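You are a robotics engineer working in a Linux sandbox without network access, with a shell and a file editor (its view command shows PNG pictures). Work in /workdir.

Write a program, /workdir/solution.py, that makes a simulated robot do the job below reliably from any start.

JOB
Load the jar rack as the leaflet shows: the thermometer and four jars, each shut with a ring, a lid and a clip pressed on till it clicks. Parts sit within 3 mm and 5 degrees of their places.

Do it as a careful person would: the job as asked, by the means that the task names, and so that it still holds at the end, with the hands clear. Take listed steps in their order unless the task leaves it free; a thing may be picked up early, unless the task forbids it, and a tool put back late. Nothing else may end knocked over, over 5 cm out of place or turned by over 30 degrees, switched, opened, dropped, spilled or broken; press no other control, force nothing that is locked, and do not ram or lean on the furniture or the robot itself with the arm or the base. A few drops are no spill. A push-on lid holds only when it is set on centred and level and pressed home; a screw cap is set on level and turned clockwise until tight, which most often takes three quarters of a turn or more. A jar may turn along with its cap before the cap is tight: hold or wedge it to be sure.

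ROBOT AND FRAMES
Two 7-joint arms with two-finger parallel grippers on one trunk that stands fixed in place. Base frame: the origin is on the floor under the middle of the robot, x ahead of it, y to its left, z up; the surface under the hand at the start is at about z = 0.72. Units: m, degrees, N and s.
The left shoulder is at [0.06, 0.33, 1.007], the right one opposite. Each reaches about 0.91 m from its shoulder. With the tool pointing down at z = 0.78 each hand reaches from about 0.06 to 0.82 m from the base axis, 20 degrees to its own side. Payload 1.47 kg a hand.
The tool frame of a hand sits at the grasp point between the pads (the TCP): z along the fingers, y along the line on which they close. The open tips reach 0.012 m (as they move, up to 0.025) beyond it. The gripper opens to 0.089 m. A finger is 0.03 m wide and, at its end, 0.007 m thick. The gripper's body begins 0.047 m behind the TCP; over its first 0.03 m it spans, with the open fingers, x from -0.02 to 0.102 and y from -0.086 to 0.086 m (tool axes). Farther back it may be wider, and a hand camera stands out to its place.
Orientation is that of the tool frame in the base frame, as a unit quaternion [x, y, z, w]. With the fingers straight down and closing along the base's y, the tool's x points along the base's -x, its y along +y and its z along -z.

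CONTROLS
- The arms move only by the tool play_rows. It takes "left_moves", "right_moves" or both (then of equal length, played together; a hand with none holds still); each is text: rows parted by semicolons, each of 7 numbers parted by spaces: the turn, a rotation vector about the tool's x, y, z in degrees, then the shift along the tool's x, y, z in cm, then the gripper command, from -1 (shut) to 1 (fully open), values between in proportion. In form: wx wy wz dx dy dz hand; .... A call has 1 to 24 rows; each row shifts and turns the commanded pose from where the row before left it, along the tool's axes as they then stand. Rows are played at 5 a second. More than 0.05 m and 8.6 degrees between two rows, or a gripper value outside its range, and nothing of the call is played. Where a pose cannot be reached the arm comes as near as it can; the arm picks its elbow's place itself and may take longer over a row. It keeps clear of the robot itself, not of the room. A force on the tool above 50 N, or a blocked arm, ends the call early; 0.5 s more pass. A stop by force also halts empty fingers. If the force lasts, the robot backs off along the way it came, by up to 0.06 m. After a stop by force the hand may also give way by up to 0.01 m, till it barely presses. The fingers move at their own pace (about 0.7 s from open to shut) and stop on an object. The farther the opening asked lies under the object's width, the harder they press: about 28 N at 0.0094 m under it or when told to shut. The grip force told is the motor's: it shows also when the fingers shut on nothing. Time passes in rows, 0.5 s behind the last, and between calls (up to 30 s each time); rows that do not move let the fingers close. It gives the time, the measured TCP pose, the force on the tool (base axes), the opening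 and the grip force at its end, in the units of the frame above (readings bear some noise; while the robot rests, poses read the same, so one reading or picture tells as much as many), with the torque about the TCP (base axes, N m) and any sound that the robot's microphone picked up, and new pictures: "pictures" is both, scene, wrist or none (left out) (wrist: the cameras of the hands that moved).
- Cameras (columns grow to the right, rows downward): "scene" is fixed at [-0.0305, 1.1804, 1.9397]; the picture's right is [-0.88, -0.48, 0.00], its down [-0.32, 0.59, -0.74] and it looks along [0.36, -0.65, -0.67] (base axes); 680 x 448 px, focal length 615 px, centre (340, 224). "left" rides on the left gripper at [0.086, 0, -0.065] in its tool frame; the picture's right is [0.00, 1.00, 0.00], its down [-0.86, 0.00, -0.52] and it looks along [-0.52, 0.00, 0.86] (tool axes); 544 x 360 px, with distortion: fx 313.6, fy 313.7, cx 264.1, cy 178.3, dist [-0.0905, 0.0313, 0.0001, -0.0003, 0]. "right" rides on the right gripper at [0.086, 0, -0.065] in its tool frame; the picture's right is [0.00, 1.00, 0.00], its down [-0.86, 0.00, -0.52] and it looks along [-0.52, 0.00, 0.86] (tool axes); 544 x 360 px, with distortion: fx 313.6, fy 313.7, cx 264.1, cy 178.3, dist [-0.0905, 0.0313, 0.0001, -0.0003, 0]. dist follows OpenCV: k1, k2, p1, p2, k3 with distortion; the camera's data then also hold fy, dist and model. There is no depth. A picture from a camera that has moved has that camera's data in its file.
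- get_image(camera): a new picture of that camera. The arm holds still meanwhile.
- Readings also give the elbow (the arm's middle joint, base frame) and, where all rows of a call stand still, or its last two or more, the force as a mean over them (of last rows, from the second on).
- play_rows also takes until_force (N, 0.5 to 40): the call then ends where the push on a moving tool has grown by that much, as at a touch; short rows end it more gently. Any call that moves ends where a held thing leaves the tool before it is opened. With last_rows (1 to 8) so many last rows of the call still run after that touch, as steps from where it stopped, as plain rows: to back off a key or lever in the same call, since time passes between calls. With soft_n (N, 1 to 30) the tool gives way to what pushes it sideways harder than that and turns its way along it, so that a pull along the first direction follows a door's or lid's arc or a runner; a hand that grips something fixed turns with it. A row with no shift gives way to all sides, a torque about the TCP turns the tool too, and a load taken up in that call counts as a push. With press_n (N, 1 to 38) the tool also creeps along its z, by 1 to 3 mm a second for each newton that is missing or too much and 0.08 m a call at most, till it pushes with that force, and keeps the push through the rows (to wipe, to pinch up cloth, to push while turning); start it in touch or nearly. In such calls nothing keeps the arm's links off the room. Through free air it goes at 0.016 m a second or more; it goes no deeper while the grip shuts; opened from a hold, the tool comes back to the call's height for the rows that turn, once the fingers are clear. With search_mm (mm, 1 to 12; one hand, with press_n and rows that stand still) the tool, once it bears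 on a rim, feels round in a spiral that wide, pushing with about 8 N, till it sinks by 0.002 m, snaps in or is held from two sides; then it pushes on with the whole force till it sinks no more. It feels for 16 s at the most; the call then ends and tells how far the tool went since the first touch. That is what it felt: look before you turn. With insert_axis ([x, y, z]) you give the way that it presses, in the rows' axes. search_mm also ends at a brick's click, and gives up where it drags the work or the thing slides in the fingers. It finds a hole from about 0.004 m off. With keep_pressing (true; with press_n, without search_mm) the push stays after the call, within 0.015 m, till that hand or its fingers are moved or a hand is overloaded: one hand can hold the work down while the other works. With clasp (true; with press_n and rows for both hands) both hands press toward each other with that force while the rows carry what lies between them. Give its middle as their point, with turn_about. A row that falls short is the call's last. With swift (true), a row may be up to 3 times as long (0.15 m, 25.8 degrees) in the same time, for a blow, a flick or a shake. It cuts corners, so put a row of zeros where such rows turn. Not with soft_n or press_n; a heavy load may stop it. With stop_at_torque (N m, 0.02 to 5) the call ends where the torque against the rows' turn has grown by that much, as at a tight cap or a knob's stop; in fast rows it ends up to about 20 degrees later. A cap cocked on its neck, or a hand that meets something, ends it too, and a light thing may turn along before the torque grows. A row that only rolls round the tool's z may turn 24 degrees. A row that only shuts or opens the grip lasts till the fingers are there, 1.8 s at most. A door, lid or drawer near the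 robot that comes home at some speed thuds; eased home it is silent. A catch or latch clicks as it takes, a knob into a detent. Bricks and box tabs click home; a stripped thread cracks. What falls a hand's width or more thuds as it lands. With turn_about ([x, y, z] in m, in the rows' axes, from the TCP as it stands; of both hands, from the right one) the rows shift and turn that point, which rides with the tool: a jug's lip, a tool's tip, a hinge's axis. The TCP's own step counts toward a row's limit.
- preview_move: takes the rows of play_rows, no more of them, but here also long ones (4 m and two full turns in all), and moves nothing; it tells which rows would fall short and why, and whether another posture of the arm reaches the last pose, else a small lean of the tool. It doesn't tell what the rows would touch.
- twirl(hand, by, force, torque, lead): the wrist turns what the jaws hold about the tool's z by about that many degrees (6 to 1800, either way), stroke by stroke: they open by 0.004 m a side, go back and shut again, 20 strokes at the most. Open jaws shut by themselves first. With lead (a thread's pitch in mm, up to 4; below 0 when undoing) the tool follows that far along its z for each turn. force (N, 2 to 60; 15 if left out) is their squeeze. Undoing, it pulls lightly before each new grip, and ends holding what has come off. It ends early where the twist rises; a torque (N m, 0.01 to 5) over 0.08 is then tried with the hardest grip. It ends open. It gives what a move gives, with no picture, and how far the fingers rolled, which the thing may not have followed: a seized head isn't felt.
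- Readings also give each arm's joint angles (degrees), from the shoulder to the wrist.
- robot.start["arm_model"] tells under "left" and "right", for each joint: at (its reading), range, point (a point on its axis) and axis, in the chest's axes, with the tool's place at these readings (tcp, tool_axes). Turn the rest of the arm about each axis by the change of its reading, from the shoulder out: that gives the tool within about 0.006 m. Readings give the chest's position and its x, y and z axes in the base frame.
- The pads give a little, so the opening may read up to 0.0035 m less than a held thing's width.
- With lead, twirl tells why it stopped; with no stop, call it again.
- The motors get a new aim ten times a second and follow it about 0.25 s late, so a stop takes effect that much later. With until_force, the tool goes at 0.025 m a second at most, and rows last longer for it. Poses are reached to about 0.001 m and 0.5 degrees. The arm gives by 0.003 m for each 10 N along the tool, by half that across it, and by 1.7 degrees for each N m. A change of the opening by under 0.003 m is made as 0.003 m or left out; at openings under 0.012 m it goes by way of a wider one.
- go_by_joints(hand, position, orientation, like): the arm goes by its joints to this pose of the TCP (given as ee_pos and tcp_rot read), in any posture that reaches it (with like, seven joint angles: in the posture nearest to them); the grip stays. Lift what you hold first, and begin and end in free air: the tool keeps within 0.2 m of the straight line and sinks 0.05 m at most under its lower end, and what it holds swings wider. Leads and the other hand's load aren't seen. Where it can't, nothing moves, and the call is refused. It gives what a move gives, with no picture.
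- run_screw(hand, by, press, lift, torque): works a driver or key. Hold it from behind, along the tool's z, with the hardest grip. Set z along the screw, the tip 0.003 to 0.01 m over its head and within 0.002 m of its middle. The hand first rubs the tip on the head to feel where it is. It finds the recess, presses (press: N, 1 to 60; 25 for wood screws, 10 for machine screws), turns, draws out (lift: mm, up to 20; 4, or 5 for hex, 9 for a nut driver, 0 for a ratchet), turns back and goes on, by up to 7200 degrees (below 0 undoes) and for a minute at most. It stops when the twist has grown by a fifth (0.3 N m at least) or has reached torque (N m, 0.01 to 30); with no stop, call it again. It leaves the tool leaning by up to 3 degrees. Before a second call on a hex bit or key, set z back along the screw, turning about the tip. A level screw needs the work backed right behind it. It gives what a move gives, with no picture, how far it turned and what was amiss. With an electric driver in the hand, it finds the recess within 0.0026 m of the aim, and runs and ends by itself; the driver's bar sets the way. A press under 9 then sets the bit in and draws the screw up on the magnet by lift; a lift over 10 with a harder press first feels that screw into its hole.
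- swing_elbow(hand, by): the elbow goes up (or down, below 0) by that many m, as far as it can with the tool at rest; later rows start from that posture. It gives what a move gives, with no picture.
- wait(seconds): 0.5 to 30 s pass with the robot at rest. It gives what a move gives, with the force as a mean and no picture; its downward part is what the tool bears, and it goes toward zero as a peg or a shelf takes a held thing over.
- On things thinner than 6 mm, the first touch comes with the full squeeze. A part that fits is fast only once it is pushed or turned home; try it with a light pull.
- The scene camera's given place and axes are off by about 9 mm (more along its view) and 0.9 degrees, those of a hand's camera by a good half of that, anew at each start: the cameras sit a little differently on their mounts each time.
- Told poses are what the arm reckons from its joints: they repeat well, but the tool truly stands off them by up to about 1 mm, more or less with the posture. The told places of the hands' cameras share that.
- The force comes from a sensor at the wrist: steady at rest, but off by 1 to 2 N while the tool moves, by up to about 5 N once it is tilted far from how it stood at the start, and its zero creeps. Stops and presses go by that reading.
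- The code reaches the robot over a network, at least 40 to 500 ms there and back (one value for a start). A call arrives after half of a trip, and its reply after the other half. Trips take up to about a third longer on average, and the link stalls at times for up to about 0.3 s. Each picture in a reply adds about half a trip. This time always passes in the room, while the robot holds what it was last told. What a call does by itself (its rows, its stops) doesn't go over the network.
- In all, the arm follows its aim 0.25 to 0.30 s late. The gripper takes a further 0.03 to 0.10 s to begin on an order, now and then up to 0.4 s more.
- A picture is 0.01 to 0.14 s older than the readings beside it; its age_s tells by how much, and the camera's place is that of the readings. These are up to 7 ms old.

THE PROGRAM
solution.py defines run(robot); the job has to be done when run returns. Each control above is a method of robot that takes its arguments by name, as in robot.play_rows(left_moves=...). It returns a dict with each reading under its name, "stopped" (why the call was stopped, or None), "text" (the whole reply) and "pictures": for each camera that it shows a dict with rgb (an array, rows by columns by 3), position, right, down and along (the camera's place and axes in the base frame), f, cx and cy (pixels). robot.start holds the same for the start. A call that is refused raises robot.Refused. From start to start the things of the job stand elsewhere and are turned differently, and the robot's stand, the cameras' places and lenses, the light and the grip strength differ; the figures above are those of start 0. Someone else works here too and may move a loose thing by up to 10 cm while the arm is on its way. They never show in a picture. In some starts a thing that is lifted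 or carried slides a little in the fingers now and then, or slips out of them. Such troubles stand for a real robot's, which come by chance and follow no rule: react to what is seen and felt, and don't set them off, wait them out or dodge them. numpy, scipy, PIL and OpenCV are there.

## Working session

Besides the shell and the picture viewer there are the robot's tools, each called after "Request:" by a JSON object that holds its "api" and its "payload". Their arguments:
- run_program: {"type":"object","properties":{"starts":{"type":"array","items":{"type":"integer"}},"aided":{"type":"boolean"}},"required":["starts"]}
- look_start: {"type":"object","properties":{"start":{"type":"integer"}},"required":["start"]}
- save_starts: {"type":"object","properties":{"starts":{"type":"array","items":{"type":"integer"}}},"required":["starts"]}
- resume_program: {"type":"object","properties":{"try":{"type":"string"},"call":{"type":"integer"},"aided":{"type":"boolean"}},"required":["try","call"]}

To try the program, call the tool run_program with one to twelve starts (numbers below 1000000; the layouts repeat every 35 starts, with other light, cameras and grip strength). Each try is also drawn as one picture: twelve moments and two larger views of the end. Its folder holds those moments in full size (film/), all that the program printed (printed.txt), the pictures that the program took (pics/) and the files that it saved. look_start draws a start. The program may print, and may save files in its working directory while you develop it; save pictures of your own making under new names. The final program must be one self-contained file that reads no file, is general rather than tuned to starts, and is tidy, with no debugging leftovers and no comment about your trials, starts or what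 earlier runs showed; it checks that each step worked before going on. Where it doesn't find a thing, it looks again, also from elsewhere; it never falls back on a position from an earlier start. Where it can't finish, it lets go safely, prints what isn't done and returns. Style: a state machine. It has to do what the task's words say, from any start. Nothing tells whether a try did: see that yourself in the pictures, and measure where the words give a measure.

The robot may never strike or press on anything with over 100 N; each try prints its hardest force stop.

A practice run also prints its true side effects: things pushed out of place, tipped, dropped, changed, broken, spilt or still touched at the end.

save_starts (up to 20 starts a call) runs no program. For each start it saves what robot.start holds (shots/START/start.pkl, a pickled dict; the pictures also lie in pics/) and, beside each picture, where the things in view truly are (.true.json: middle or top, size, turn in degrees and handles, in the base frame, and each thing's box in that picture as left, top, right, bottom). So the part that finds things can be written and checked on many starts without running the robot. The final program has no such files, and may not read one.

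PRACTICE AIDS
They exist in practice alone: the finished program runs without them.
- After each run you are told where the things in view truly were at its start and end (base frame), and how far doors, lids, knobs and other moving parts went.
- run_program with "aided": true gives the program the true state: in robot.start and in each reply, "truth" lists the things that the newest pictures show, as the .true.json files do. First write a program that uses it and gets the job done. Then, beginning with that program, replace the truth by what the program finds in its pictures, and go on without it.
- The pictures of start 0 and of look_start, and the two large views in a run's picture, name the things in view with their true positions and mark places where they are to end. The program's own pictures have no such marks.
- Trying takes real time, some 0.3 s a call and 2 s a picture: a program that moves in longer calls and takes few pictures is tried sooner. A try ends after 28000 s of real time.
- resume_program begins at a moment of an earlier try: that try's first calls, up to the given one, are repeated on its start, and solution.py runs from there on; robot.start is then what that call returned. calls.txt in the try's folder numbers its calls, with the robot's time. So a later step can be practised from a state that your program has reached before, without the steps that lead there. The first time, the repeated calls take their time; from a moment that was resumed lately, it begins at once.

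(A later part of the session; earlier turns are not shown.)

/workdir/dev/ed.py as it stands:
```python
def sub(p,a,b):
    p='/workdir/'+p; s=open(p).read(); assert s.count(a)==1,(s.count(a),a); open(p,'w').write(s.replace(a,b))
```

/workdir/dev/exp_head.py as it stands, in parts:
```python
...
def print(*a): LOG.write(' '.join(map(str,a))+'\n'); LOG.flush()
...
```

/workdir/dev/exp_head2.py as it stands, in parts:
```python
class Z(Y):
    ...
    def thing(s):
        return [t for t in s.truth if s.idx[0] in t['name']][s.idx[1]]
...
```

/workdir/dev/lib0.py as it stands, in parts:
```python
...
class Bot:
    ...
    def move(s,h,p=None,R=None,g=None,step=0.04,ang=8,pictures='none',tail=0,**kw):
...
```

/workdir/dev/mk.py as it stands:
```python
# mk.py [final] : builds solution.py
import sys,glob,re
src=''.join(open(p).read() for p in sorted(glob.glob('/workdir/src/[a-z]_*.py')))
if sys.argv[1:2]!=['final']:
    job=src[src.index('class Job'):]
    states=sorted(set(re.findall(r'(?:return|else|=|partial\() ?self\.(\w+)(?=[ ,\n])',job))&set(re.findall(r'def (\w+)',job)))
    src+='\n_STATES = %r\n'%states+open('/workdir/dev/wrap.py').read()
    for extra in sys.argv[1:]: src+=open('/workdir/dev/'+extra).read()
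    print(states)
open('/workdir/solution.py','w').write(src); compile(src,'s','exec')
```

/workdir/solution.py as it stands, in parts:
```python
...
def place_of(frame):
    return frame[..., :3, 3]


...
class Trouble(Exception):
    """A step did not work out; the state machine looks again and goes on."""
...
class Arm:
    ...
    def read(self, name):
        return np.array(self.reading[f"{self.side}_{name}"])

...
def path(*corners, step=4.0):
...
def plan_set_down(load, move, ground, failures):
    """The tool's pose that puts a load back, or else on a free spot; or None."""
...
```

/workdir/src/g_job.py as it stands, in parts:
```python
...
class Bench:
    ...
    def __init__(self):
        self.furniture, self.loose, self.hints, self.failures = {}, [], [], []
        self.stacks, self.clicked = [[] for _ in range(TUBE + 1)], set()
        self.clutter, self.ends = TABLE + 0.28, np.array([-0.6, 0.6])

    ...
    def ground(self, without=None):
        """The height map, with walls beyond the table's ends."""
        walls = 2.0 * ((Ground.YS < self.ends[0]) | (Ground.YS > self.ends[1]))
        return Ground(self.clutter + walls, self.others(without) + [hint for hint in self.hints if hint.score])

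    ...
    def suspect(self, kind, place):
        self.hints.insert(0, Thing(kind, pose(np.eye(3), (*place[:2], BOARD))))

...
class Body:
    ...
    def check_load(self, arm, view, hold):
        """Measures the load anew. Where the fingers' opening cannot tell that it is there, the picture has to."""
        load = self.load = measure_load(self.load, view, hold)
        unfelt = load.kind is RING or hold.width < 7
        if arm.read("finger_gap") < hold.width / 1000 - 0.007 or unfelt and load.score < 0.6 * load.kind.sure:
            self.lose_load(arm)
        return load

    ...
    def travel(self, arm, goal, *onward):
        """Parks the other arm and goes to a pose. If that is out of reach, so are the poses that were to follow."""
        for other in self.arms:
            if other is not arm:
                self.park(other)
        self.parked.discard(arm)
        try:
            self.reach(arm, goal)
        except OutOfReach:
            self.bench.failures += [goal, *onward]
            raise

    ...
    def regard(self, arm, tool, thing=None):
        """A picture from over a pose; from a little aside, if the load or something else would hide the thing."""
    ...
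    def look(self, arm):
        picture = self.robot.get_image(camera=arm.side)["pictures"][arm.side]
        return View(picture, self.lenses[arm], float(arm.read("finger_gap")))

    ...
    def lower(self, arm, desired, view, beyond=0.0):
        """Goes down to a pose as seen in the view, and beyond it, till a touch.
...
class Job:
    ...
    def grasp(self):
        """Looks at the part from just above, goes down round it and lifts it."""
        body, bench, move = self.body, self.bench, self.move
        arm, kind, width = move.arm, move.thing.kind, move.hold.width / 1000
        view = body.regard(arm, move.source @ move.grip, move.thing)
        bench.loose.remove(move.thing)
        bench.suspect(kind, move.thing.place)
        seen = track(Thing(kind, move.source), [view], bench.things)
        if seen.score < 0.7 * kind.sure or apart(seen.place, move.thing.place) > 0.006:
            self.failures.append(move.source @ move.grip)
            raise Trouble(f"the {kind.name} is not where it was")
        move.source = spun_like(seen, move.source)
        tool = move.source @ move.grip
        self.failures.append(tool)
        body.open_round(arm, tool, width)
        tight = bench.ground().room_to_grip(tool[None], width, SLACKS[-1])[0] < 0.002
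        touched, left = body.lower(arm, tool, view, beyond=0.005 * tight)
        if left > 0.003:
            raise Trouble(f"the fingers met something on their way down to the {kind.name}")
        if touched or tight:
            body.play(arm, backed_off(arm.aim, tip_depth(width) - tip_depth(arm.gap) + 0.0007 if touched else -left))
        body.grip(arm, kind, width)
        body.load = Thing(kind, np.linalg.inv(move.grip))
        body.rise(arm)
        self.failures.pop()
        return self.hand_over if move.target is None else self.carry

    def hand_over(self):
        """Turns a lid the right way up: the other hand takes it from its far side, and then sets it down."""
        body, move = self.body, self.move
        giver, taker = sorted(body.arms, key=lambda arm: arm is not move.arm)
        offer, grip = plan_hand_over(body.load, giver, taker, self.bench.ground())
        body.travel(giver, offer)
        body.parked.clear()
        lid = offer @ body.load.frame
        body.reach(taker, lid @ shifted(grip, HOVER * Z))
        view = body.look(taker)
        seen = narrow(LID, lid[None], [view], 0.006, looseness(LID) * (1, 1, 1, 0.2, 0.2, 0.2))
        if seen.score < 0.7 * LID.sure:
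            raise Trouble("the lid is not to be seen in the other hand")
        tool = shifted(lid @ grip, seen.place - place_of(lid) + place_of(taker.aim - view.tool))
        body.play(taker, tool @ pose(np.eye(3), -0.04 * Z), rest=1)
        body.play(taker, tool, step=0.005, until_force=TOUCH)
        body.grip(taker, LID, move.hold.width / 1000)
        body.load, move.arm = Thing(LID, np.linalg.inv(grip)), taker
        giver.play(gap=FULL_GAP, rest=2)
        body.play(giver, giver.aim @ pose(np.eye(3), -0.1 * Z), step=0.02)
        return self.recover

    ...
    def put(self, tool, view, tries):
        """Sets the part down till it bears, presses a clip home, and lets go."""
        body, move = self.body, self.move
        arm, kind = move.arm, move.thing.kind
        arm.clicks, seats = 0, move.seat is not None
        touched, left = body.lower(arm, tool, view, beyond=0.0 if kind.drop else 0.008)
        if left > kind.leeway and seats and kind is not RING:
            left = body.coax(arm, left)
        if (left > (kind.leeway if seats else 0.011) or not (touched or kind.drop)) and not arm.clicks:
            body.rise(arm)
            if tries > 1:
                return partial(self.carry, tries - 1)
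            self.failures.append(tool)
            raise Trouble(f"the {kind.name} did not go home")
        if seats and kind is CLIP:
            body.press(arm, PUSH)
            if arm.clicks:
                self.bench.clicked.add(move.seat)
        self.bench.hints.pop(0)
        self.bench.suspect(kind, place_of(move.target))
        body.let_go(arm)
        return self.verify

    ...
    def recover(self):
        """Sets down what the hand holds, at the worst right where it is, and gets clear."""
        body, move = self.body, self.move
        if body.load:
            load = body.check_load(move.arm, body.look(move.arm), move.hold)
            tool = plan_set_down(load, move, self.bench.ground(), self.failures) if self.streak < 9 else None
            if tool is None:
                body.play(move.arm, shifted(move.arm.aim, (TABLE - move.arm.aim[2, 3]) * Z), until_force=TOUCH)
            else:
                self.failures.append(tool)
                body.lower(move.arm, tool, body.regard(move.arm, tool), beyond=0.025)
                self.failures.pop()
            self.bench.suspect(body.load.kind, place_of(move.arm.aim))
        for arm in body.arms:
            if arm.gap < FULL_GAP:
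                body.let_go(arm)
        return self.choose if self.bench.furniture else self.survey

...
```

```bash
cd /workdir; python - <<'E'
g='src/g_job.py'; L=open(g).read().split('\n')
for i,l in enumerate(L):
    if 'self.failures' in l and 'self.furniture' not in l:
        n=i+1
        L[i]=l.replace('self.failures','bench.failures' if n in (449,506,510,521,582) else 'self.bench.failures')
open(g,'w').write('\n'.join(L))
E
python - <<'E'
import sys; sys.path.insert(0,'/workdir/dev')
from ed import sub
g='src/g_job.py'
sub(g,'''        body, move = self.body, self.move
        if body.load:
            load = body.check_load(move.arm, body.look(move.arm), move.hold)
            tool = plan_set_down(load, move, self.bench.ground(), self.bench.failures) if self.streak < 9 else None''','''        body, bench, move = self.body, self.bench, self.move
        if body.load:
            load = body.check_load(move.arm, body.look(move.arm), move.hold)
            tool = plan_set_down(load, move, bench.ground(), bench.failures) if self.streak < 9 else None''')
sub(g,'''                self.bench.failures.append(tool)
                body.lower(move.arm, tool, body.regard(move.arm, tool), beyond=0.025)
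                self.bench.failures.pop()
            self.bench.suspect(body.load.kind, place_of(move.arm.aim))''','''                bench.failures.append(tool)
                body.lower(move.arm, tool, body.regard(move.arm, tool), beyond=0.025)
                bench.failures.pop()
            bench.suspect(body.load.kind, place_of(move.arm.aim))''')
sub(g,'return self.choose if self.bench.furniture else self.survey','return self.choose if bench.furniture else self.survey')
sub(g,'''        body, move = self.body, self.move
        arm, kind = move.arm, move.thing.kind
        arm.clicks, seats''','''        body, bench, move = self.body, self.bench, self.move
        arm, kind = move.arm, move.thing.kind
        arm.clicks, seats''')
sub(g,'''            self.bench.failures.append(tool)
            raise Trouble(f"the {kind.name} did not go home")''','''            bench.failures.append(tool)
            raise Trouble(f"the {kind.name} did not go home")''')
sub(g,'''                self.bench.clicked.add(move.seat)
        self.bench.hints.pop(0)
        self.bench.suspect(kind, place_of(move.target))''','''                bench.clicked.add(move.seat)
        bench.hints.pop(0)
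        bench.suspect(kind, place_of(move.target))''')
E
diff /tmp/src_036/g_job.py src/g_job.py; awk 'length>120' src/*.py; python dev/mk.py final; python -m pyflakes solution.py 2>&1 | head; cat dev/par.sh
```

```text
13a14
>     Failures are poses of the tool that did not work out.
17c18
<         self.furniture, self.loose, self.hints = {}, [], []
---
>         self.furniture, self.loose, self.hints, self.failures = {}, [], [], []
44a46,48
>     def on_rack(self, thing):
>         return apart(thing.place, self.furniture[RACK].place) < 0.1
> 
192c196,197
<     def travel(self, arm, goal):
---
>     def travel(self, arm, goal, *onward):
>         """Parks the other arm and goes to a pose. If that is out of reach, so are the poses that were to follow."""
197c202,206
<         self.reach(arm, goal)
---
>         try:
>             self.reach(arm, goal)
>         except OutOfReach:
>             self.bench.failures += [goal, *onward]
>             raise
239c248
<         self.travel(arm, tools[np.argmin(cost)])
---
>         self.travel(arm, tools[np.argmin(cost)], tool)
255c264
<         cost += 1 + tools[:, 2, 2] + 12 * farther
---
>         cost += 1 + tools[:, 2, 2] + 12 * farther + 9 * tried(tools, self.bench.failures)
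353c362
<         self.move, self.failures, self.combed = None, [], set()
---
>         self.move, self.combed = None, set()
416c425
<                 if plain and bench.missing(kind) and apart(thing.place, bench.furniture[RACK].place) > 0.1:
---
>                 if plain and bench.missing(kind) and not bench.on_rack(thing):
426c435
<         """Picks the next part, its grip and where it goes; or else, where to look."""
---
>         """Picks the next part (first one that lies loose on the rack), its grip and its way; or else, where to look."""
439c448,449
<         self.move = things and plan_move(things, bench.open_seats(kind), self.body.arms, bench.ground, self.failures)
---
>         things = list(filter(bench.on_rack, things)) or things
>         self.move = things and plan_move(things, bench.open_seats(kind), self.body.arms, bench.ground, bench.failures)
496c506
<             self.failures.append(move.source @ move.grip)
---
>             bench.failures.append(move.source @ move.grip)
500c510
<         self.failures.append(tool)
---
>         bench.failures.append(tool)
511c521
<         self.failures.pop()
---
>         bench.failures.pop()
572c582
<                 self.failures.append(self.move.target @ self.move.grip)
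---
>                 bench.failures.append(self.move.target @ self.move.grip)
578c588
<         body, move = self.body, self.move
---
>         body, bench, move = self.body, self.bench, self.move
588c598
<             self.failures.append(tool)
---
>             bench.failures.append(tool)
593,595c603,605
<                 self.bench.clicked.add(move.seat)
<         self.bench.hints.pop(0)
<         self.bench.suspect(kind, place_of(move.target))
---
>                 bench.clicked.add(move.seat)
>         bench.hints.pop(0)
>         bench.suspect(kind, place_of(move.target))
617c627
<         arm, tool = plan_press(clip, body.arms, bench.ground(clip))
---
>         arm, tool = plan_press(clip, body.arms, bench.ground(clip), bench.failures)
637c647
<         body, move = self.body, self.move
---
>         body, bench, move = self.body, self.bench, self.move
640c650
<             tool = plan_set_down(load, move, self.bench.ground(), self.failures) if self.streak < 9 else None
---
>             tool = plan_set_down(load, move, bench.ground(), bench.failures) if self.streak < 9 else None
644c654
<                 self.failures.append(tool)
---
>                 bench.failures.append(tool)
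646,647c656,657
<                 self.failures.pop()
<             self.bench.suspect(body.load.kind, place_of(move.arm.aim))
---
>                 bench.failures.pop()
>             bench.suspect(body.load.kind, place_of(move.arm.aim))
651c661
<         return self.choose if self.bench.furniture else self.survey
---
>         return self.choose if bench.furniture else self.survey
python3.13: No module named pyflakes
#!/bin/bash
# par.sh script args : runs on both halves of the data sets
python "$@" 35 36 42 47 55 60 59 65 > /tmp/a1.txt 2>&1 & sleep 1.5; python "$@" 43 46 52 53 57 66 39 > /tmp/a2.txt 2>&1; wait; cat /tmp/a1.txt /tmp/a2.txt
```

```bash
cd /workdir; time dev/par.sh dev/t10.py lcW 2>&1 | cut -c1-330
```

```text
35 [-685.  681.] 35 56s lid l0:8>8[0,19] r0:8>8[0,19] r0:0>0[0,17] r0:0>0[0,17] clip r1:60>-30[-14,16] r1:-21>60st0[7,22] l0:20>20[-5,37] r1:2>20st90[-1,22] r1:60>-30[-14,16] r1:12>40st90[-2,26] r1:60>-30[-14,16]
36 [-682.  684.] 36 32s lid l0:0>0[0,17] l0:0>0[0,17] r0:8>8[0,19] r0:11>24[-11,19] clip r0:10>10[-3,38] l1:-40>50[6,22] r1:-26>60[11,19] l2:23>10st90[0,25] r1:60>-30[-14,16]
42 [-682.  684.] 42 33s lid l0:32>32[-11,20] l0:40>40[-10,20] l0:16>16[-7,19] l0:17>24[-11,19] clip l1:-30>-30[-1,18] l0:0>0st0[0,36] r1:30>30[1,18] l1:31>-40[-10,16] l2:0>0st90[0,23] l1:50>-40[-10,21]
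47 [-685.  681.] 47 46s lid r0:0>0[0,17] r0:8>8[0,19] r0:0>0[0,17] r0:0>0[0,17] clip r0:0>0[0,36] r1:-30>60st0[7,22] l0:0>0[0,36] r1:10>10st90[-7,20] l1:60>-30[-14,16]
55 [-688.  678.] 55 61s lid l0:0>0[0,17] r0:0>0[0,17] r0:11>0[0,17] r0:5>-8[0,19] clip r0:10>10[-3,38] r2:0>0st90[0,23] r1:60>-30[-14,16] r2:10>10st90[0,25] l1:60>-30[-14,16] r1:0>0st90[3,21] l1:60>-30[-14,16]
60 [-685.  561.] 60 59s lid l0:0>0[0,17] l0:0>0[0,17] l0:8>8[0,19] l0:16>16[-7,19] clip r1:60>-30[-14,16] r1:7>-10st90[-3,21] l1:60>-30[-14,16] r1:10>10st90[-7,20] r1:60>-30[-14,16] r2:14>30st90[-12,23] l1:60>-30[-14,16]
59 [-680.  686.] 59 40s lid r0:16>16[-7,19] l0:32>32[-11,20] l0:16>16[-7,19] l0:9>-8[0,19] clip l2:0>0st90[0,23] l1:50>-40[-10,21] l1:0>0st90[3,21] l1:50>-40[-10,21] l1:-30>60st0[3,22] l0:-30>-30[8,38] l2:-12>0st90[0,23] l1:60>-30[-14,16]
65 [-683.  683.] 65 40s lid l0:4>16[1,19] r0:16>16[-7,19] l0:16>16[-3,19] l0:32>32[-11,20] clip l2:0>0st90[0,23] l1:60>-30[-14,16] l2:12>0st90[0,23] l1:50>-40[-10,21] l1:-10>0st90[-3,21] l1:60>-30[-14,16] l1:10>10st90[3,21] l1:60>-30[-14,16]
43 [-687.  685.] 43 42s lid l0:8>8[0,19] r0:0>0[0,17] r0:8>8[0,19] l0:16>16[-3,19] clip l2:21>10st90[0,25] r1:60>-30[-14,16] r4:43>-10st90[-5,25] r1:60>-30[-14,16]
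46 [-683.  635.] 46 33s lid l0:-19>0[-4,17] l0:8>8[0,19] r0:16>16[-7,19] r0:8>8[0,19] clip r1:50>-40[-10,21] r1:60>-30[-14,16] r1:0>0st90[3,21] r1:60>-30[-14,16] r4:23>-10st90[-5,25] r1:60>-30[-14,16]
52 [-684.  634.] 52 43s lid l0:8>8[0,19] l0:8>8[0,19] r0:15>24[-11,19] r0:8>8[0,19] clip r1:-30>-30[-1,18] r1:50>50[2,19] r2:0>0st90[0,23] r1:50>-40[-10,21] r2:20>20st90[-4,25] r1:50>-40[-10,21]
53 [-685.  681.] 53 79s lid r0:0>0[0,17] r0:8>8[0,19] r0:0>0[0,17] r0:4>-8[0,19] clip r1:-2>0st90[-3,21] l1:60>-30[-14,16] r1:10>10st90[3,21] r1:60>-30[-14,16] r2:10>10st90[0,25] l1:60>-30[-14,16] r2:13>-10st90[0,25] l1:60>-30[-14,16]
57 [-683.  683.] 57 39s lid r0:0>0[0,17] r0:0>0[0,17] r0:0>0[0,17] r0:7>-8[0,19] clip r1:50>-40[-10,21] r1:60>-30[-14,16] r1:10>10st90[-3,20] r1:60>-30[-14,16] r2:8>20st90[-4,25] l1:50>-40[-10,21]
66 [-682.  684.] 66 58s lid l0:0>0[0,17] r0:0>0[0,17] r0:0>0[0,17] r0:0>0[0,17] clip r2:0>0st90[0,23] r1:60>-30[-14,16] r1:-26>60[11,19] r2:-10>-10st90[0,25] r1:60>-30[-14,16] r1:40>-50[-14,17]
39 [-685.  687.] 39 60s lid l0:8>8[0,19] r0:8>8[0,19] r0:0>0[0,17] r0:0>0[0,17] clip r1:10>10[1,18] r1:11>-20st90[1,22] l1:60>-30[-14,16] r2:7>20st90[-8,23] l1:60>-30[-14,16] r1:13>30st90[3,25] l1:50>-40[-10,21]
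real	6m14.404s
user	11m47.422s
sys	0m12.469s
```

```bash
cd /workdir; cat src/c_view.py
```

```text
# ---------------------------------------------------------------- solids and outlines

class Block:
    """A box along its owner's axes; sizes in mm."""

    def __init__(self, x, y, z):
        self.low, self.high = np.array([x, y, z], float).T / 1000

    def slab(self, start, way, inset, axis):
        a = (self.low[axis] + inset - start[axis]) / way[axis]
        b = (self.high[axis] - inset - start[axis]) / way[axis]
        return np.minimum(a, b), np.maximum(a, b)

    def span(self, start, way, inset):
        """How far along each ray it enters and leaves the solid; rays are given as rows of x, y and z."""
        enter, leave = zip(*[self.slab(start, way, inset, axis) for axis in range(3)])
        return np.max(enter, 0), np.min(leave, 0)

    @property
    def corners(self):
        return grid(*zip(self.low, self.high))

    def skin(self, step):
        """Points all over the surface."""
        points = grid(*[spaced(low, high, step) for low, high in zip(self.low, self.high)])
        return points[np.any((points == self.low) | (points == self.high), 1)]


class Drum(Block):
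    """A cylinder along its owner's z; sizes in mm."""

    def __init__(self, radius, z, x=0, y=0):
        super().__init__((x - radius, x + radius), (y - radius, y + radius), z)
        self.radius, self.middle = radius / 1000, np.array([x, y]) / 1000

    def span(self, start, way, inset):
        x, y, square = start[0] - self.middle[0], start[1] - self.middle[1], way[0] ** 2 + way[1] ** 2
        nearest = -(x * way[0] + y * way[1]) / square
        half = ((self.radius - inset) ** 2 - (x + nearest * way[0]) ** 2 - (y + nearest * way[1]) ** 2) / square
        half = np.sign(half) * np.sqrt(np.abs(half))
        enter, leave = self.slab(start, way, inset, 2)
        return np.maximum(enter, nearest - half), np.minimum(leave, nearest + half)

    def skin(self, step):
        section = grid(spaced(0, self.radius, step), spaced(self.low[2], self.high[2], step))
        rim = (section[:, 0] == self.radius) | np.isin(section[:, 1], (self.low[2], self.high[2]))
        return np.concatenate([circle(*1000 * np.r_[ring, self.middle], count=1 + int(6.3 * ring[0] / step))[:, :3]
                               for ring in section[rim]])


class Wall(Drum):
    """A tube's wall, as a ray meets it on its way into the hollow, or else on its way out."""

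    def __init__(self, radii, z, inward):
        super().__init__(radii[1], z)
        self.hollow, self.inward = Drum(radii[0], (-9000, 9000)), inward

    def span(self, start, way, inset):
        enter, leave = super().span(start, way, inset)
        into, out = self.hollow.span(start, way, -inset)
        return (enter, np.minimum(leave, into)) if self.inward else (np.maximum(enter, out), leave)


def tube(radii, z):
    return [Wall(radii, z, inward) for inward in (True, False)]


class Slope(Block):
    """A wedge: the part of a box under the plane through its lowest front edge and its highest back edge."""

    def span(self, start, way, inset):
        enter, leave = super().span(start, way, inset)
        normal = unit(np.cross(self.high - self.low, Y))
        toward = np.tensordot(normal, way, 1)
        cut = (self.low @ normal - np.tensordot(normal, start, 1) - inset) / toward
        return np.where(toward < 0, np.maximum(enter, cut), enter), np.where(toward < 0, leave, np.minimum(leave, cut))


def first_hit(solids, points, goal, inset):
    """The share of the way from each point to the goal at which a solid is met (inf: none)."""
    start, way = (np.moveaxis(rays, -1, 0).copy() for rays in np.broadcast_arrays(points, goal - points))
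    way[np.abs(way) < 1e-9] = 1e-9
    hit = np.full(start.shape[1:], np.inf)
    for solid in solids:
        enter, leave = solid.span(start, way, inset)
        hit = np.where(np.minimum(leave, 1) > np.maximum(enter, 0), np.minimum(hit, enter), hit)
    return hit


def hidden(solids, points, eye):
    return first_hit(solids, points, eye, 0.0004) < np.inf


def circle(radius, z, x=0, y=0, count=36):
    """Edge samples as rows of a point (given in mm) and a tangent."""
    angle = (np.arange(count) + 0.5) * 2 * np.pi / count
    cos, sin, zero = np.cos(angle), np.sin(angle), 0 * angle
    return np.c_[np.c_[x + radius * cos, y + radius * sin, z + zero] / 1000, -sin, cos, zero]


def path(*corners, step=4.0):
    rows = []
    for a, b in zip(np.array(corners[:-1], float), np.array(corners[1:], float)):
        count = max(1, round(np.linalg.norm(b - a) / step))
        part = (np.arange(count)[:, None] + 0.5) / count
        rows.append(np.c_[(a + part * (b - a)) / 1000, np.tile(unit(b - a), (count, 1))])
    return np.concatenate(rows)


def rectangle(x, y, z, step=4.0):
    return path(*[(x[i], y[j], z) for i, j in ((0, 0), (1, 0), (1, 1), (0, 1), (0, 0))], step=step)


class Shape:
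    """Solids, the edges that show well, and round flanks (radius, heights) that show against the background.

    The screens are the solids as far as they hide those edges: without hollows and clear glass.
    """

    def __init__(self, solids, edges, flanks=(), screens=None):
        self.solids, self.edges = solids, np.concatenate(edges)
        self.screens = solids if screens is None else screens
        self.flanks = np.array([(side * radius, z) for radius, heights in flanks for z in heights
                                for side in (-1, 1)]).reshape(-1, 2) / 1000
        self.size = np.linalg.norm(self.edges[:, :3], axis=1).max()

    @cached_property
    def skin(self):
        return np.concatenate([solid.skin(0.005) for solid in self.solids])

    def outline(self, frames, eye):
        """Edge points and tangents in the base frame, and which of them face the eye."""
        rot = frames[..., :3, :3]
        eye = (eye - place_of(frames))[..., None, :] @ rot
        rows = np.broadcast_to(self.edges, frames.shape[:-2] + self.edges.shape)
        if len(self.flanks):
            radius, height = self.flanks.T[..., None]
            toward = unit(eye * [1, 1, 0])
            cos = np.abs(radius) / np.maximum(apart(eye, 0 * Z)[..., None], np.abs(radius))
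            points = (np.abs(radius) * cos * toward + radius * np.sqrt(1 - cos ** 2) * np.cross(Z, toward)
                      + height * Z)
            rows = np.concatenate([rows, np.concatenate([points, 0 * points + Z], -1)], -2)
        shown = ~hidden(self.screens, rows[..., :3], eye)
        return apply(frames, rows[..., :3]), rows[..., 3:] @ np.swapaxes(rot, -1, -2), shown


def finger_solids(gap, slack=0.0):
    half, tip = 500 * gap, 1000 * tip_depth(gap)
    return [Block((-15, 15), sorted((side * half, side * (half + thick + 1000 * slack))), (tip - far, tip - near))
            for side in (-1, 1) for thick, near, far in ((7, 0, 13), (13, 13, 32), (25, 32, 60))]


# ---------------------------------------------------------------- pictures

def grain_of(image, faint):
    """Edge normals as doubled angles, of length 1 on a clear edge."""
    gx, gy = (cv2.Sobel(image, -1, *order, scale=1 / 8) for order in ((1, 0), (0, 1)))
    xx, yy, xy = dot(gx, gx), dot(gy, gy), dot(gx, gy)
    return np.dstack([xx - yy, 2 * xy]) / (xx + yy + faint ** 2 + 1e-6)[..., None]


def doubled(normals):
    return np.stack([normals[..., 0] ** 2 - normals[..., 1] ** 2, 2 * normals[..., 0] * normals[..., 1]], -1)


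class Lens:
    """A hand camera, with what is learnt about it: where it truly sits, and how it renders the table's colour."""

    def __init__(self, picture):
        self.focal = np.array([picture["f"], picture["fy"]])
        self.centre = np.array([picture["cx"], picture["cy"]])
        self.dist, self.size = picture["dist"], picture["rgb"].shape[:2]
        self.mount, self.table = CAMERA_MOUNT, None


class Outlook:
    """What a hand camera has in sight at a pose of the tool and an opening of the fingers."""

    def __init__(self, lens, tool, gap):
        self.lens, self.tool, self.gap = lens, tool, gap

    @property
    def camera(self):
        return self.tool @ self.lens.mount

    @property
    def eye(self):
        return place_of(self.camera)

    def project(self, points):
        camera = self.camera
        x, y, z = np.tensordot(camera[:3, :3].T, points - place_of(camera), (1, -1))
        x, y = x / np.maximum(z, 1e-4), y / np.maximum(z, 1e-4)
        k1, k2, p1, p2, k3 = self.lens.dist
        square = np.minimum(x * x + y * y, 2)
        gain = 1 + square * (k1 + square * (k2 + square * k3)) + 2 * (p2 * x + p1 * y)
        return np.stack([x * gain + p2 * square, y * gain + p1 * square], -1) * self.lens.focal + self.lens.centre

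    @cached_property
    def free(self):
        """The pixels that the hand's own fingers leave free."""
        free = np.ones(self.lens.size, np.float32)
        for solid in finger_solids(self.gap):
            corners = solid.corners + 0.001 * np.sign(solid.corners - solid.corners.mean(0))
            pixels = np.clip(self.project(apply(self.tool, corners)), -2000, 2000)
            cv2.fillConvexPoly(free, cv2.convexHull(pixels.round().astype(np.int32)), 0)
        return free

    @staticmethod
    def sample(image, pixels):
        """The image's values at pixel places; zero outside."""
        flat = pixels.reshape(-1, 2).astype(np.float32)
        rows = np.resize(flat, (-(-len(flat) // 1024), min(len(flat), 1024), 2))
        values = cv2.remap(image, rows, None, cv2.INTER_LINEAR).reshape((-1,) + image.shape[2:])
        return values[:len(flat)].reshape(pixels.shape[:-1] + image.shape[2:])

    def inside(self, pixels):
        x, y = np.moveaxis(pixels, -1, 0)
        return (x > 3) & (y > 3) & (x < self.lens.size[1] - 4) & (y < self.lens.size[0] - 4)

    def sees(self, pixels):
        return (self.sample(self.free, pixels) > 0.99) & self.inside(pixels)

    def normals(self, points, tangents):
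        pixels = self.project(points)
        return pixels, unit(self.project(points + 1e-4 * tangents) - pixels)[..., ::-1] * [1, -1]

    def scale(self, point):
        """Pixels per metre at a point."""
        return self.lens.focal[0] / np.linalg.norm(point - self.eye)


class View(Outlook):
    """One picture of a hand camera."""

    def __init__(self, picture, lens, gap):
        axes = Rotation.from_matrix(np.c_[picture["right"], picture["down"], picture["along"]]).as_matrix()
        super().__init__(lens, pose(axes, picture["position"]) @ np.linalg.inv(CAMERA_MOUNT), gap)
        rgb = picture["rgb"].astype(np.float32)
        noise = np.median(np.abs(cv2.Laplacian(rgb[..., 1], -1)))
        self.smooth = cv2.GaussianBlur(rgb, (0, 0), np.clip(0.5 + 0.03 * noise, 0.6, 0.9))
        self.light = cv2.GaussianBlur(self.smooth.mean(-1), (0, 0), 2) + 0.3 * np.median(self.smooth)

    @cached_property
    def grain(self):
        return grain_of(self.smooth, 0.05 * self.light)

    @cached_property
    def chroma(self):
        level = np.log(self.smooth + 4)
        return level[..., ::2] - level[..., 1:2]

    @cached_property
    def paints(self):
        """How much each pixel looks like each material, with the table's colour as the white balance."""
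        red, blue = np.moveaxis(self.chroma - self.lens.table, -1, 0)
        bright = np.log((self.smooth.max(-1) + 4) / (np.median(self.smooth.max(-1)) + 4))

        def near(to_red, to_blue, spread):
            return np.exp(-(((red - to_red) ** 2 + (blue - to_blue) ** 2) / spread ** 2) ** 2)

        paints = {
            "table": near(0, -0.01, 0.10),
            "steel": near(0.14, -0.07, 0.085) * ramp(bright, 0.6, 0.3),
            "glass": np.maximum(near(0.05, -0.17, 0.09), 0.7 * ramp(self.smooth.min(-1), 205, 235)),
            "paper": near(0.16, -0.11, 0.10) * ramp(bright, -0.45, -0.1),
            "wood": ramp(blue, -0.25, -0.35) * ramp(blue, -1.2, -0.9) * ramp(red, 0.2, 0.3) * ramp(red, 0.8, 0.65),
            "rubber": ramp(red, 0.6, 0.85) * ramp(red + 1.6 * blue, 0.3, 0),
            "red": ramp(red + blue, 0, 0.08) * ramp(red, 0.18, 0.26),
            "dark": ramp(bright, 0.2, -0.6) * ramp(blue, -1.0, -0.4) * ramp(red, 0.9, 0.5)}
        return {name: (255 * paint).astype(np.uint8) for name, paint in paints.items()}

    def paint(self, name, pixels):
        return self.sample(self.paints[name], pixels) / 255

    def edges(self, points, tangents, reach):
        """For each sample the offset in pixels to the edge next to it, its clearness, and pixels per metre."""
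        pixels, normal = self.normals(points, tangents)
        steps = np.arange(-reach - 1, reach + 1.01, 0.5)
        line = pixels[:, None] + steps[:, None] * normal[:, None]
        profile = np.stack([self.sample(self.smooth, line + along * normal[:, None, ::-1] * [1, -1])
                            for along in (-1, 0, 1)])
        across = np.linalg.norm(profile.mean(0)[:, 2:] - profile.mean(0)[:, :-2], axis=-1)
        along = np.linalg.norm(profile[2] - profile[0], axis=-1)[:, 2:-2] / 2
        before, here, after = across[:, :-2], across[:, 1:-1], across[:, 2:]
        clear = np.clip(here - 1.5 * along, 0, None) * (here > before) * (here >= after)
        clear = clear ** 2 / (clear ** 2 + (0.045 * self.sample(self.light, pixels)[:, None]) ** 2 + 1e-6)
        offset = steps[2:-2] + 0.25 * (before - after) / np.minimum(before - 2 * here + after, -1e-9)
        best = np.arange(len(points)), np.argmax(clear * np.exp(-(steps[2:-2] / reach) ** 2), 1)
        slope = np.stack([np.sum((self.project(points + 1e-4 * axis) - pixels) * normal, -1)
                          for axis in (X, Y, Z)], -1) / 1e-4
        return np.clip(offset[best], -reach, reach), clear[best], slope
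```

```bash
cd /workdir; cat src/e_find.py
```

```text
# ---------------------------------------------------------------- finding things in pictures

FLAT = np.array([1, 1, 0.001, 0.001, 0.001, 1])
VIEW_ERROR = 0.0003
TIPS = np.array([0, -12, 12, -24, 24]) * DEG
score_of = attrgetter("score")


def agreement(shape, frames, views, slop, masked=True):
    """For each of many poses, how well the pictures' edges run along the shape's outline, give or take slop."""
    total, count = np.zeros(len(frames)), np.zeros(len(frames))
    for view in views:
        if not view.inside(view.project(apply(frames[::1 + len(frames) // 8], shape.edges[:, :3]))).any():
            continue
        grain = cv2.GaussianBlur(view.grain, (0, 0), np.clip(0.6 * slop * view.scale(place_of(frames[0])), 0.5, 8))
        for first in range(0, len(frames), 160):
            part = slice(first, first + 160)
            points, tangents, shown = shape.outline(frames[part], view.eye)
            pixels, normal = view.normals(points, tangents)
            shown &= view.sees(pixels) if masked else view.inside(pixels)
            total[part] += np.sum(dot(view.sample(grain, pixels), doubled(normal)) * shown, -1)
            count[part] += shown.sum(-1)
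    return total / (count + 0.3 * count.max() + 1)


def uncovered(points, view, others):
    """Which of a cluster of points none of the other things hides."""
    middle = points.reshape(-1, 3).mean(0)
    way, size = view.eye - middle, np.linalg.norm(points - middle, axis=-1).max()
    free = np.ones(points.shape[:-1], bool)
    for other in others:
        along = np.clip((other.place - middle) @ way / (way @ way), 0, 1)
        if np.linalg.norm(middle + along * way - other.place) < size + other.kind.shape.size:
            free &= ~other.hides(points + 0.003 * unit(view.eye - points), view.eye)
    return free


def likeness(kind, frames, views, others=()):
    """For each of many poses, how much the kind's paint shows on it rather than beside it."""
    shares = []
    for marks in kind.marks, kind.beside:
        total, count = 0, 0.1
        for view in views:
            points, shown = shown_marks(marks, frames, view.eye)
            pixels, shown = view.project(points), shown * uncovered(points, view, others)
            seen = shown * view.sees(pixels)
            total += np.sum(view.paint(kind.paint, pixels) * seen, -1)
            count += seen.sum(-1) + 0.3 * shown.sum(-1) / len(views)
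        shares.append(total / count)
    return 1.15 * (shares[0] - 0.7 * shares[1])


def in_sight(shape, frames, view, masked=True):
    points, tangents, shown = shape.outline(frames, view.eye)
    pixels = view.project(points)
    return points, tangents, shown & (view.sees(pixels) if masked else view.inside(pixels))


def exposure(thing, outlook, others):
    """How many of a thing's edge samples would show."""
    points, _, shown = in_sight(thing.kind.shape, thing.frame, outlook)
    return np.sum(shown & uncovered(points, outlook, others))


def sightings(shape, frame, view, reach, others=(), masked=True):
    """The shape's visible edge samples, with offset, clearness and slope of the edges found there."""
    points, tangents, shown = in_sight(shape, frame, view, masked)
    shown &= uncovered(points, view, others)
    if not shown.any():
        return np.zeros((0, 3)), np.zeros(0), np.zeros(0), np.zeros((0, 3))
    return points[shown], *view.edges(points[shown], tangents[shown], reach)


def leverage(points, slope, pivot):
    """How edge offsets answer to a shift along, and a turn about, the pivot's axes."""
    return np.c_[slope @ pivot[:3, :3], np.cross(points - place_of(pivot), slope) @ pivot[:3, :3]]


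def robust_step(rows, offsets, clear, spread, moved, reach):
    """The step that explains the offsets best, given each unknown's spread and how far it has moved."""
    rows, step = rows * spread, np.zeros(len(spread))
    for _ in range(5):
        weight = clear / (1 + ((offsets - rows @ step) / max(0.4, reach / 3)) ** 2)
        step = np.linalg.solve((rows.T * weight) @ rows + np.eye(len(spread)),
                               (rows.T * weight) @ offsets - moved / spread)
    return step * spread


def settle(kind, frame, views, spread, others=(), axes=np.eye(3), reaches=(3, 3, 2, 2)):
    """Pulls a pose onto the pictures' edges; each picture may be off a little. The score tells how much shows there."""
    spread = np.r_[spread, np.full(3 * len(views), VIEW_ERROR * (len(views) > 1) + 1e-6)]
    moved = np.zeros(len(spread))
    for reach in reaches:
        seen = [sightings(kind.shape, shifted(frame, nudge), view, reach, others)
                for view, nudge in zip(views, moved[6:].reshape(-1, 3))]
        points, offsets, clear, slope = map(np.concatenate, zip(*seen))
        pivot = pose(axes, place_of(frame))
        rows = np.c_[leverage(points, slope, pivot), block_diag(*[sighting[3] for sighting in seen])]
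        step = robust_step(rows, offsets, clear, spread, moved, reach)
        frame, moved = pivot @ motion(step[:6]) @ np.linalg.inv(pivot) @ frame, moved + step
    slack = 0.5 + 0.0003 * np.linalg.norm(slope, axis=1)
    found = np.sum(clear * np.exp(-((offsets - rows @ step) / slack) ** 2))
    found /= 0.7 * len(clear) + 0.3 * sum(in_sight(kind.shape, frame, view)[2].sum() for view in views) + 10
    return Thing(kind, frame, found * np.clip(kind.plain + likeness(kind, frame[None], views, others)[0], 0, 1))


def narrow(kind, frames, views, slop, spread, others=(), axes=np.eye(3), tries=4):
    """The best fit near any of many rough poses: rank, scatter and rank again, then settle the best few."""
    dice = np.random.default_rng(0)
    scatter, given = spread / spread[:3].max(), frames[:len(frames) == 1]
    while True:
        merit = agreement(kind.shape, frames, views, slop) + 0.3 * likeness(kind, frames, views)
        frames = frames[np.argsort(-merit)[:16]]
        if slop < 0.0015:
            break
        steps = dice.normal(size=(len(frames), 320 // len(frames), 6)) * scatter * 0.7 * slop
        steps[:, 0] = 0
        pivots = pose(axes, place_of(frames))[:, None]
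        frames = (pivots @ motion(steps) @ np.linalg.inv(pivots) @ frames[:, None]).reshape(-1, 4, 4)
        slop *= 0.55
    fits = [settle(kind, frame, views, spread, others, axes) for frame in (*given, *frames[:tries])]
    return max(fits, key=score_of)


def looseness(kind, shift=0.004):
    """The spread of a pose: its shift, and a turn that moves the thing's rim as far."""
    return shift * np.r_[1, 1, 1, np.ones(3) / kind.shape.size]


def track(thing, views, others, slop=0.004):
    """The thing where the pictures show it now, if it has but slid a little."""
    others = [other for other in others if other is not thing]
    return narrow(thing.kind, thing.frame[None], views, slop, FLAT * looseness(thing.kind), others)


def showing(views, point):
    return [view for view in views if view.sees(view.project(point[None]))[0]]


def find_furniture(kind, views, others):
    """Looks all over the table, but for the others' places, for one of the large things."""
    spots = grid(np.arange(0.25, 1.05, 0.035), around(0.7, 0.035), [TABLE])
    spots = spots[np.all([apart(spots, other.place) > 0.1 for other in others] + [spots[:, 2] > 0], 0)]
    frames = pose(headings(15)[:1 if kind is RACK else 24 if kind is LEAFLET else 6, None], spots).reshape(-1, 4, 4)
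    frames = frames[np.argsort(-likeness(kind, frames, views))]
    fits, (tries, step) = [], (6, 0.04) if kind is LEAFLET else (16, 0.2)
    while len(fits) < tries and not any(fit.score > max(1.3 * kind.sure, 0.38) for fit in fits):
        away = apart(place_of(frames), place_of(frames[0]))
        best, frames = frames[away < 0.1][:12], frames[away > step]
        for twist in headings(15, 90) if kind is RACK else UPRIGHT if kind is LEAFLET else headings(90):
            fits.append(narrow(kind, best @ pose(twist, 0 * Z), views, 0.02, FLAT * looseness(kind), tries=1))
    return max(fits, key=score_of)


class Planes:
    """The pictures laid onto level planes and averaged there: edges agree at the height where they truly are."""
    CELL, STOREY, BORDER = 0.002, 0.004, 40

    def __init__(self, views, middle, reach):
        self.views, self.made = views, {}
        xs, ys = (middle[i] + around(reach[i] + self.BORDER * self.CELL, self.CELL) for i in (0, 1))
        self.points = grid(xs, ys, [0]).reshape(len(xs), len(ys), 3)

    def layers(self, storey, paint):
        """The two parts of the edges' doubled normals, and the paint."""
        if (storey, paint) not in self.made:
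            total, count = 0, 0.5
            for view in self.views:
                pixels = view.project(self.points + storey * self.STOREY * Z)
                seen = cv2.erode(view.sees(pixels).astype(np.float32), None)[..., None]
                grain = grain_of(view.sample(view.smooth, pixels), 0.05 * view.sample(view.light, pixels))
                total, count = total + seen * np.dstack([grain * [-1, 1], view.paint(paint, pixels)]), count + seen
            self.made[storey, paint] = cv2.split(cv2.GaussianBlur((total / count).astype(np.float32), (0, 0), 0.7))
        return self.made[storey, paint]

    def match(self, kind, frame):
        """For each cell, how well the kind would fit there, turned and raised like the frame."""
        points, tangents, shown = kind.shape.outline(frame, 10 * Z)
        shown = np.flatnonzero(shown & (np.abs(tangents[:, 2]) < 0.7))
        shown = shown[::1 + len(shown) // 45]
        points, tangents = points[shown], unit(tangents[shown] * (1, 1, 0))
        normals = doubled(np.cross(tangents, Z)) / (len(shown) + 8)
        beyond = points + 0.035 * tangents * np.sign(dot(points, tangents))[:, None]
        terms = [(point, layer, weight * normal[layer]) for places, weight in ((points, 1), (beyond, -0.6))
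                 for point, normal in zip(places, normals) for layer in (0, 1)]
        for marks, weight in (kind.marks, 0.3), (kind.beside, -0.2):
            points, shown = shown_marks(marks, frame, 10 * Z)
            terms += [(point, 2, weight * share / shown.sum()) for point, share in zip(points, shown) if share]
        rows, columns = np.array(self.points.shape[:2]) - 2 * self.BORDER
        merit = np.zeros((rows, columns), np.float32)
        for point, layer, weight in terms:
            i, j = np.clip(np.rint(point[:2] / self.CELL).astype(int) + self.BORDER, 0, 2 * self.BORDER)
            image = self.layers(round(point[2] / self.STOREY), kind.paint)[layer]
            cv2.scaleAdd(image[i:i + rows, j:j + columns], weight, merit, merit)
        return merit

    def search(self, kind, ways):
        """Rough poses of all that looks like the kind, turned and raised in one of the ways; best first."""
        spots = self.points[self.BORDER:-self.BORDER, self.BORDER:-self.BORDER]
        merits, rough = [], []
        for frames in ways:
            best, which = 0, 0
            for index, frame in enumerate(frames):
                merit = self.match(kind, frame)
                best, which = np.maximum(merit, best), np.where(merit > best, index, which)
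            peaks = (best == cv2.dilate(best, np.ones((11, 11) if kind.spins else (5, 5)))) & (best > 0.15)
            merits.append(best[peaks])
            rough.append(shifted(frames[which[peaks]], spots[peaks]))
        merits, rough = np.concatenate(merits), np.concatenate(rough)
        if len(rough) and not kind.spins:
            merits = merits + agreement(kind.shape, rough, self.views, 0.002)
        return rough[np.argsort(-merits)]


def air_under(thing, others):
    """The gap between a thing and what is under it; below zero if it would stick in that."""
    points, inset = apply(thing.frame, thing.kind.shape.skin), 0.0012
    gap = points[:, 2].min() - TABLE
    for other in others:
        if other.kind is not LEAFLET and apart(other.place, thing.place) < other.kind.shape.size + 0.04:
            inverse = np.linalg.inv(other.frame)
            hit = first_hit(other.kind.shape.solids, apply(inverse, points + 0.01 * Z),
                            apply(inverse, points - 0.09 * Z), inset)
            gap = min(gap, 0.1 * np.min(hit, where=hit > 0, initial=1) - 0.01 - inset)
    return gap


def at_rest(thing, views, others=()):
    """The thing as it would lie firm on a floor, if it nearly does; that is the likelier pose."""
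    kind, frame = thing.kind, thing.frame
    for pitch, floors in kind.rests:
        up = frame[2, :3] * (1, 1, 0) if kind.spins else np.sign(frame[2, 1]) * Y
        up = np.sin(pitch * DEG) * unit(up) + np.cos(pitch * DEG) * Z
        if frame[2, :3] @ up > np.cos(8 * DEG):
            turns = aligning(frame[:3, :3] @ up, Z) @ frame[None, :3, :3]
            firm = min((kind.resting(turns, floor)[0] for floor in floors), key=lambda f: abs(f[2, 3] - frame[2, 3]))
            if abs(firm[2, 3] - frame[2, 3]) < 0.005:
                firm = settle(kind, shifted(firm, thing.place * (1, 1, 0)), views, FLAT * looseness(kind), others)
                return Thing(kind, firm.frame, 1.12 * firm.score)
    return Thing(kind, frame)


def evenness(thing, views, others):
    """How evenly edges of all directions bear a fit out; a shadow's border only bears out those along it."""
    seen = [sightings(thing.kind.shape, thing.frame, view, 2, others) for view in views]
    _, offsets, clear, slope = map(np.concatenate, zip(*seen))
    support = clear * np.exp(-(offsets / (0.7 + 0.0003 * np.linalg.norm(slope, axis=1))) ** 2)
    normals = np.r_[unit(slope), np.sqrt(0.03 * len(slope) + 0.1) * np.eye(3)]
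    weights = np.r_[len(support) * support / (support.sum() + 1e-6), 1, 1, 1]
    return eigh((normals.T * weights) @ normals, normals.T @ normals, eigvals_only=True)[0]


def refit(kind, frame, views, others=(), slop=0.003, tips=(0,)):
    """The resting thing near a rough pose, which is also tried tipped about its x by each of the angles."""
    views = showing(views, place_of(frame))
    if not views:
        return Thing(kind, frame)
    fits = [narrow(kind, frame @ pose(turn(X, [tip]), 0 * Z), views, slop, looseness(kind), others, tries=2)
            for tip in tips]
    if kind.spins and abs(frame[2, 2]) < 0.5:
        reversed_ = pose(turn(Z, np.pi) @ frame[:3, :3], place_of(frame) + np.outer(around(0.012, 0.004), frame[:3, 2]))
        fits.append(narrow(kind, reversed_, views, slop, looseness(kind), others, tries=2))
    fits += [at_rest(fit, views, others) for fit in fits]
    for fit in fits:
        fit.score *= 1 - 0.25 * ramp(abs(air_under(fit, others)), 0.001, 0.005)
        if not kind.spins:
            fit.score *= 1 - 0.6 * ramp(evenness(fit, views, others), 0.68, 0.35)
    return max(fits, key=score_of)


def find_parts(kind, planes, ways, others, likely=()):
    """All that may be parts of a kind, in the ways or at the likely poses, best first, but for the other things."""
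    def fresh(place, known):
        return all(np.linalg.norm(place - thing.place) > 0.02 for thing in known if thing.kind is kind)

    fits = [refit(kind, frame, planes.views, others, slop) for frame in likely for slop in (0.002, 0.006)]
    for frame in planes.search(kind, ways):
        away = np.array([np.linalg.norm(fit.place - place_of(frame)) for fit in fits])
        taken = any(gap < 0.045 and fit.score > 0.5 for gap, fit in zip(away, fits)) and kind.spins
        if fresh(place_of(frame), others) and not taken and np.sum(away < 0.02) < 3:
            fits.append(refit(kind, frame, planes.views, others))
        if len(fits) > 2 * len(likely) + kind.count * (4 if kind.spins else 9):
            break
    found = []
    for fit in sorted(fits, key=score_of, reverse=True):
        if fit.score > 0.8 * kind.sure and fresh(fit.place, [*found, *others]):
            found.append(fit)
    return found


def spun_like(thing, frame):
    """The thing's pose; if it is round, spun about its axis to be most like the frame."""
    if not thing.kind.spins:
        return thing.frame
    return pose(aligning(frame[:3, 2], thing.frame[:3, 2]) @ frame[:3, :3], thing.place)


def lies_at(kind, frame, views, others, tolerance=0.004):
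    """The thing, if the pictures show it within a tolerance of a pose, and no lean or lift fits them better."""
    firm = narrow(kind, frame[None], views, 0.003, FLAT * looseness(kind), others)
    free = narrow(kind, frame[None], views, 0.004, looseness(kind), others)
    for fit in firm, free:
        if (fit.score > max(0.7 * kind.sure, free.score / 1.12) and abs(fit.place[2] - frame[2, 3]) < 0.003
                and apart(fit.place, place_of(frame)) < tolerance
                and angle_between(spun_like(fit, frame), frame) < tolerance / 0.045):
            return Thing(kind, pose(firm.frame[:3, :3], (*fit.place[:2], frame[2, 3])), fit.score)
    return None


def measure_load(load, view, hold):
    """Where a held thing is in the tool's frame. It may have slid or turned between the pads, but seldom has."""
    kind, frame, axes = load.kind, view.tool @ load.frame, view.tool[:3, :3]
    sliding, turning = (looseness(kind) * (1, 0.1, 1, 0.1, share, 0.1) for share in (0.1, 1))
    pivot = pose(axes, apply(frame, np.array([hold.middle]) / 1000)[0])
    swung = pivot @ pose(turn(Y, around(110, 5) * DEG), 0 * Z) @ np.linalg.inv(pivot) @ frame
    fits = {0.0: settle(kind, frame, [view], sliding * (0.2, 1, 0.2, 1, 1, 1), axes=axes),
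            0.05: narrow(kind, frame[None], [view], 0.004, sliding, axes=axes),
            0.11: narrow(kind, frame[None], [view], 0.006, turning, axes=axes),
            0.15: narrow(kind, swung, [view], 0.006, turning, axes=axes)}
    best = fits[max(fits, key=lambda doubt: fits[doubt].score - doubt)]
    if best.score < 0.8 * kind.sure:
        return Thing(kind, load.frame, best.score)
    return Thing(kind, np.linalg.inv(view.tool) @ spun_like(best, frame), best.score)


def tool_for_load(load, target, like):
    """The tool's pose that brings a held thing to a target; of many such poses, the one most like the given."""
    return spun_like(Thing(load.kind, target), like @ load.frame) @ np.linalg.inv(load.frame)


def learn_table(lens, views):
    """The table's colour is the commonest one among the lit pixels."""
    chroma = np.concatenate([view.chroma[view.smooth.max(-1) > 0.6 * np.median(view.smooth)] for view in views])
    counts, bins, _ = np.histogram2d(*chroma.T, bins=around(0.6, 0.01))
    peak = np.unravel_index(np.argmax(ndimage.gaussian_filter(counts, 1.5)), counts.shape)
    lens.table = (bins[list(peak)] + 0.005).astype(np.float32)


def find_mount(lens, finger_views):
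    """A first place of the camera on the hand, from where the fingers show."""
    shifts = grid(around(0.022, 0.002), around(0.016, 0.002), around(0.022, 0.002))
    lens.mount = CAMERA_MOUNT
    merit = sum(agreement(finger_shape(view.gap), view.tool @ pose(UPRIGHT, -shifts), [view], 0.0015, masked=False)
                for view in finger_views)
    lens.mount = shifted(CAMERA_MOUNT, shifts[np.argmax(merit)])


def calibrate(lens, finger_views, views, things):
    """Fits the camera's place on the hand and the poses of flat things together."""
    spread = np.r_[[0.003] * 3, [0.6 * DEG] * 3, np.concatenate([FLAT * looseness(t.kind) for t in things])]
    moved = np.zeros(len(spread))
    for reach in 6, 5, 4, 3, 3, 2, 2, 2:
        rows, offsets, clear = [], [], []
        sources = [(view, 0, sightings(finger_shape(view.gap), view.tool, view, reach + 2, masked=False))
                   for view in finger_views]
        sources += [(view, 6 * slot, sightings(thing.kind.shape, thing.frame, view, reach, set(things) - {thing}))
                    for view in views for slot, thing in enumerate(things, 1)]
        for view, slot, (points, offset, weight, slope) in sources:
            block = np.zeros((len(points), len(spread)))
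            block[:, :6] = -leverage(points, slope, view.camera)
            if slot:
                block[:, slot:slot + 6] = leverage(points, slope, pose(np.eye(3), things[slot // 6 - 1].place))
            rows, offsets, clear = rows + [block], offsets + [offset], clear + [weight * (1 if slot else 2)]
        step = robust_step(*map(np.concatenate, (rows, offsets, clear)), spread, moved, reach)
        moved += step
        lens.mount = lens.mount @ motion(step[:6])
        for thing, part in zip(things, step[6:].reshape(-1, 6)):
            thing.frame = pose(turn(part[3:], 1.0) @ thing.frame[:3, :3], thing.place + part[:3])
```

```bash
cd /workdir; python dev/mk.py final; rm -rf /tmp/src_037; cp -r src /tmp/src_037; cp solution.py /tmp/solution_037.py; grep -n -i -E "truth|open\(|pickle|imwrite|debug|start [0-9]" solution.py; python - <<'E'
import ast,builtins
src=open('/workdir/solution.py').read(); t=ast.parse(src)
names={n.id for n in ast.walk(t) if isinstance(n,ast.Name) and isinstance(n.ctx,ast.Load)}
defs={n.id for n in ast.walk(t) if isinstance(n,ast.Name) and not isinstance(n.ctx,ast.Load)}|{n.name for n in ast.walk(t) if isinstance(n,(ast.FunctionDef,ast.ClassDef,ast.ExceptHandler))}|{a.arg for a in ast.walk(t) if isinstance(a,ast.arg)}|{(a.asname or a.name) for n in ast.walk(t) if isinstance(n,(ast.Import,ast.ImportFrom)) for a in n.names}
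print('undefined',names-defs-set(dir(builtins)))
attrs={n.attr for n in ast.walk(t) if isinstance(n,ast.Attribute)}
print('unused',defs-names-attrs)
# per-function check that `bench`/`body` are bound where used
for f in ast.walk(t):
    if isinstance(f,ast.FunctionDef):
        used={n.id for n in ast.walk(f) if isinstance(n,ast.Name) and isinstance(n.ctx,ast.Load)}
        bound={n.id for n in ast.walk(f) if isinstance(n,ast.Name) and not isinstance(n.ctx,ast.Load)}|{a.arg for a in ast.walk(f) if isinstance(a,ast.arg)}
        for k in ('bench','body','move','arm','kind','failures'):
            if k in used and k not in bound: print(f.name,k)
E
```

```text
undefined set()
unused {None, '_'}
fresh kind
```

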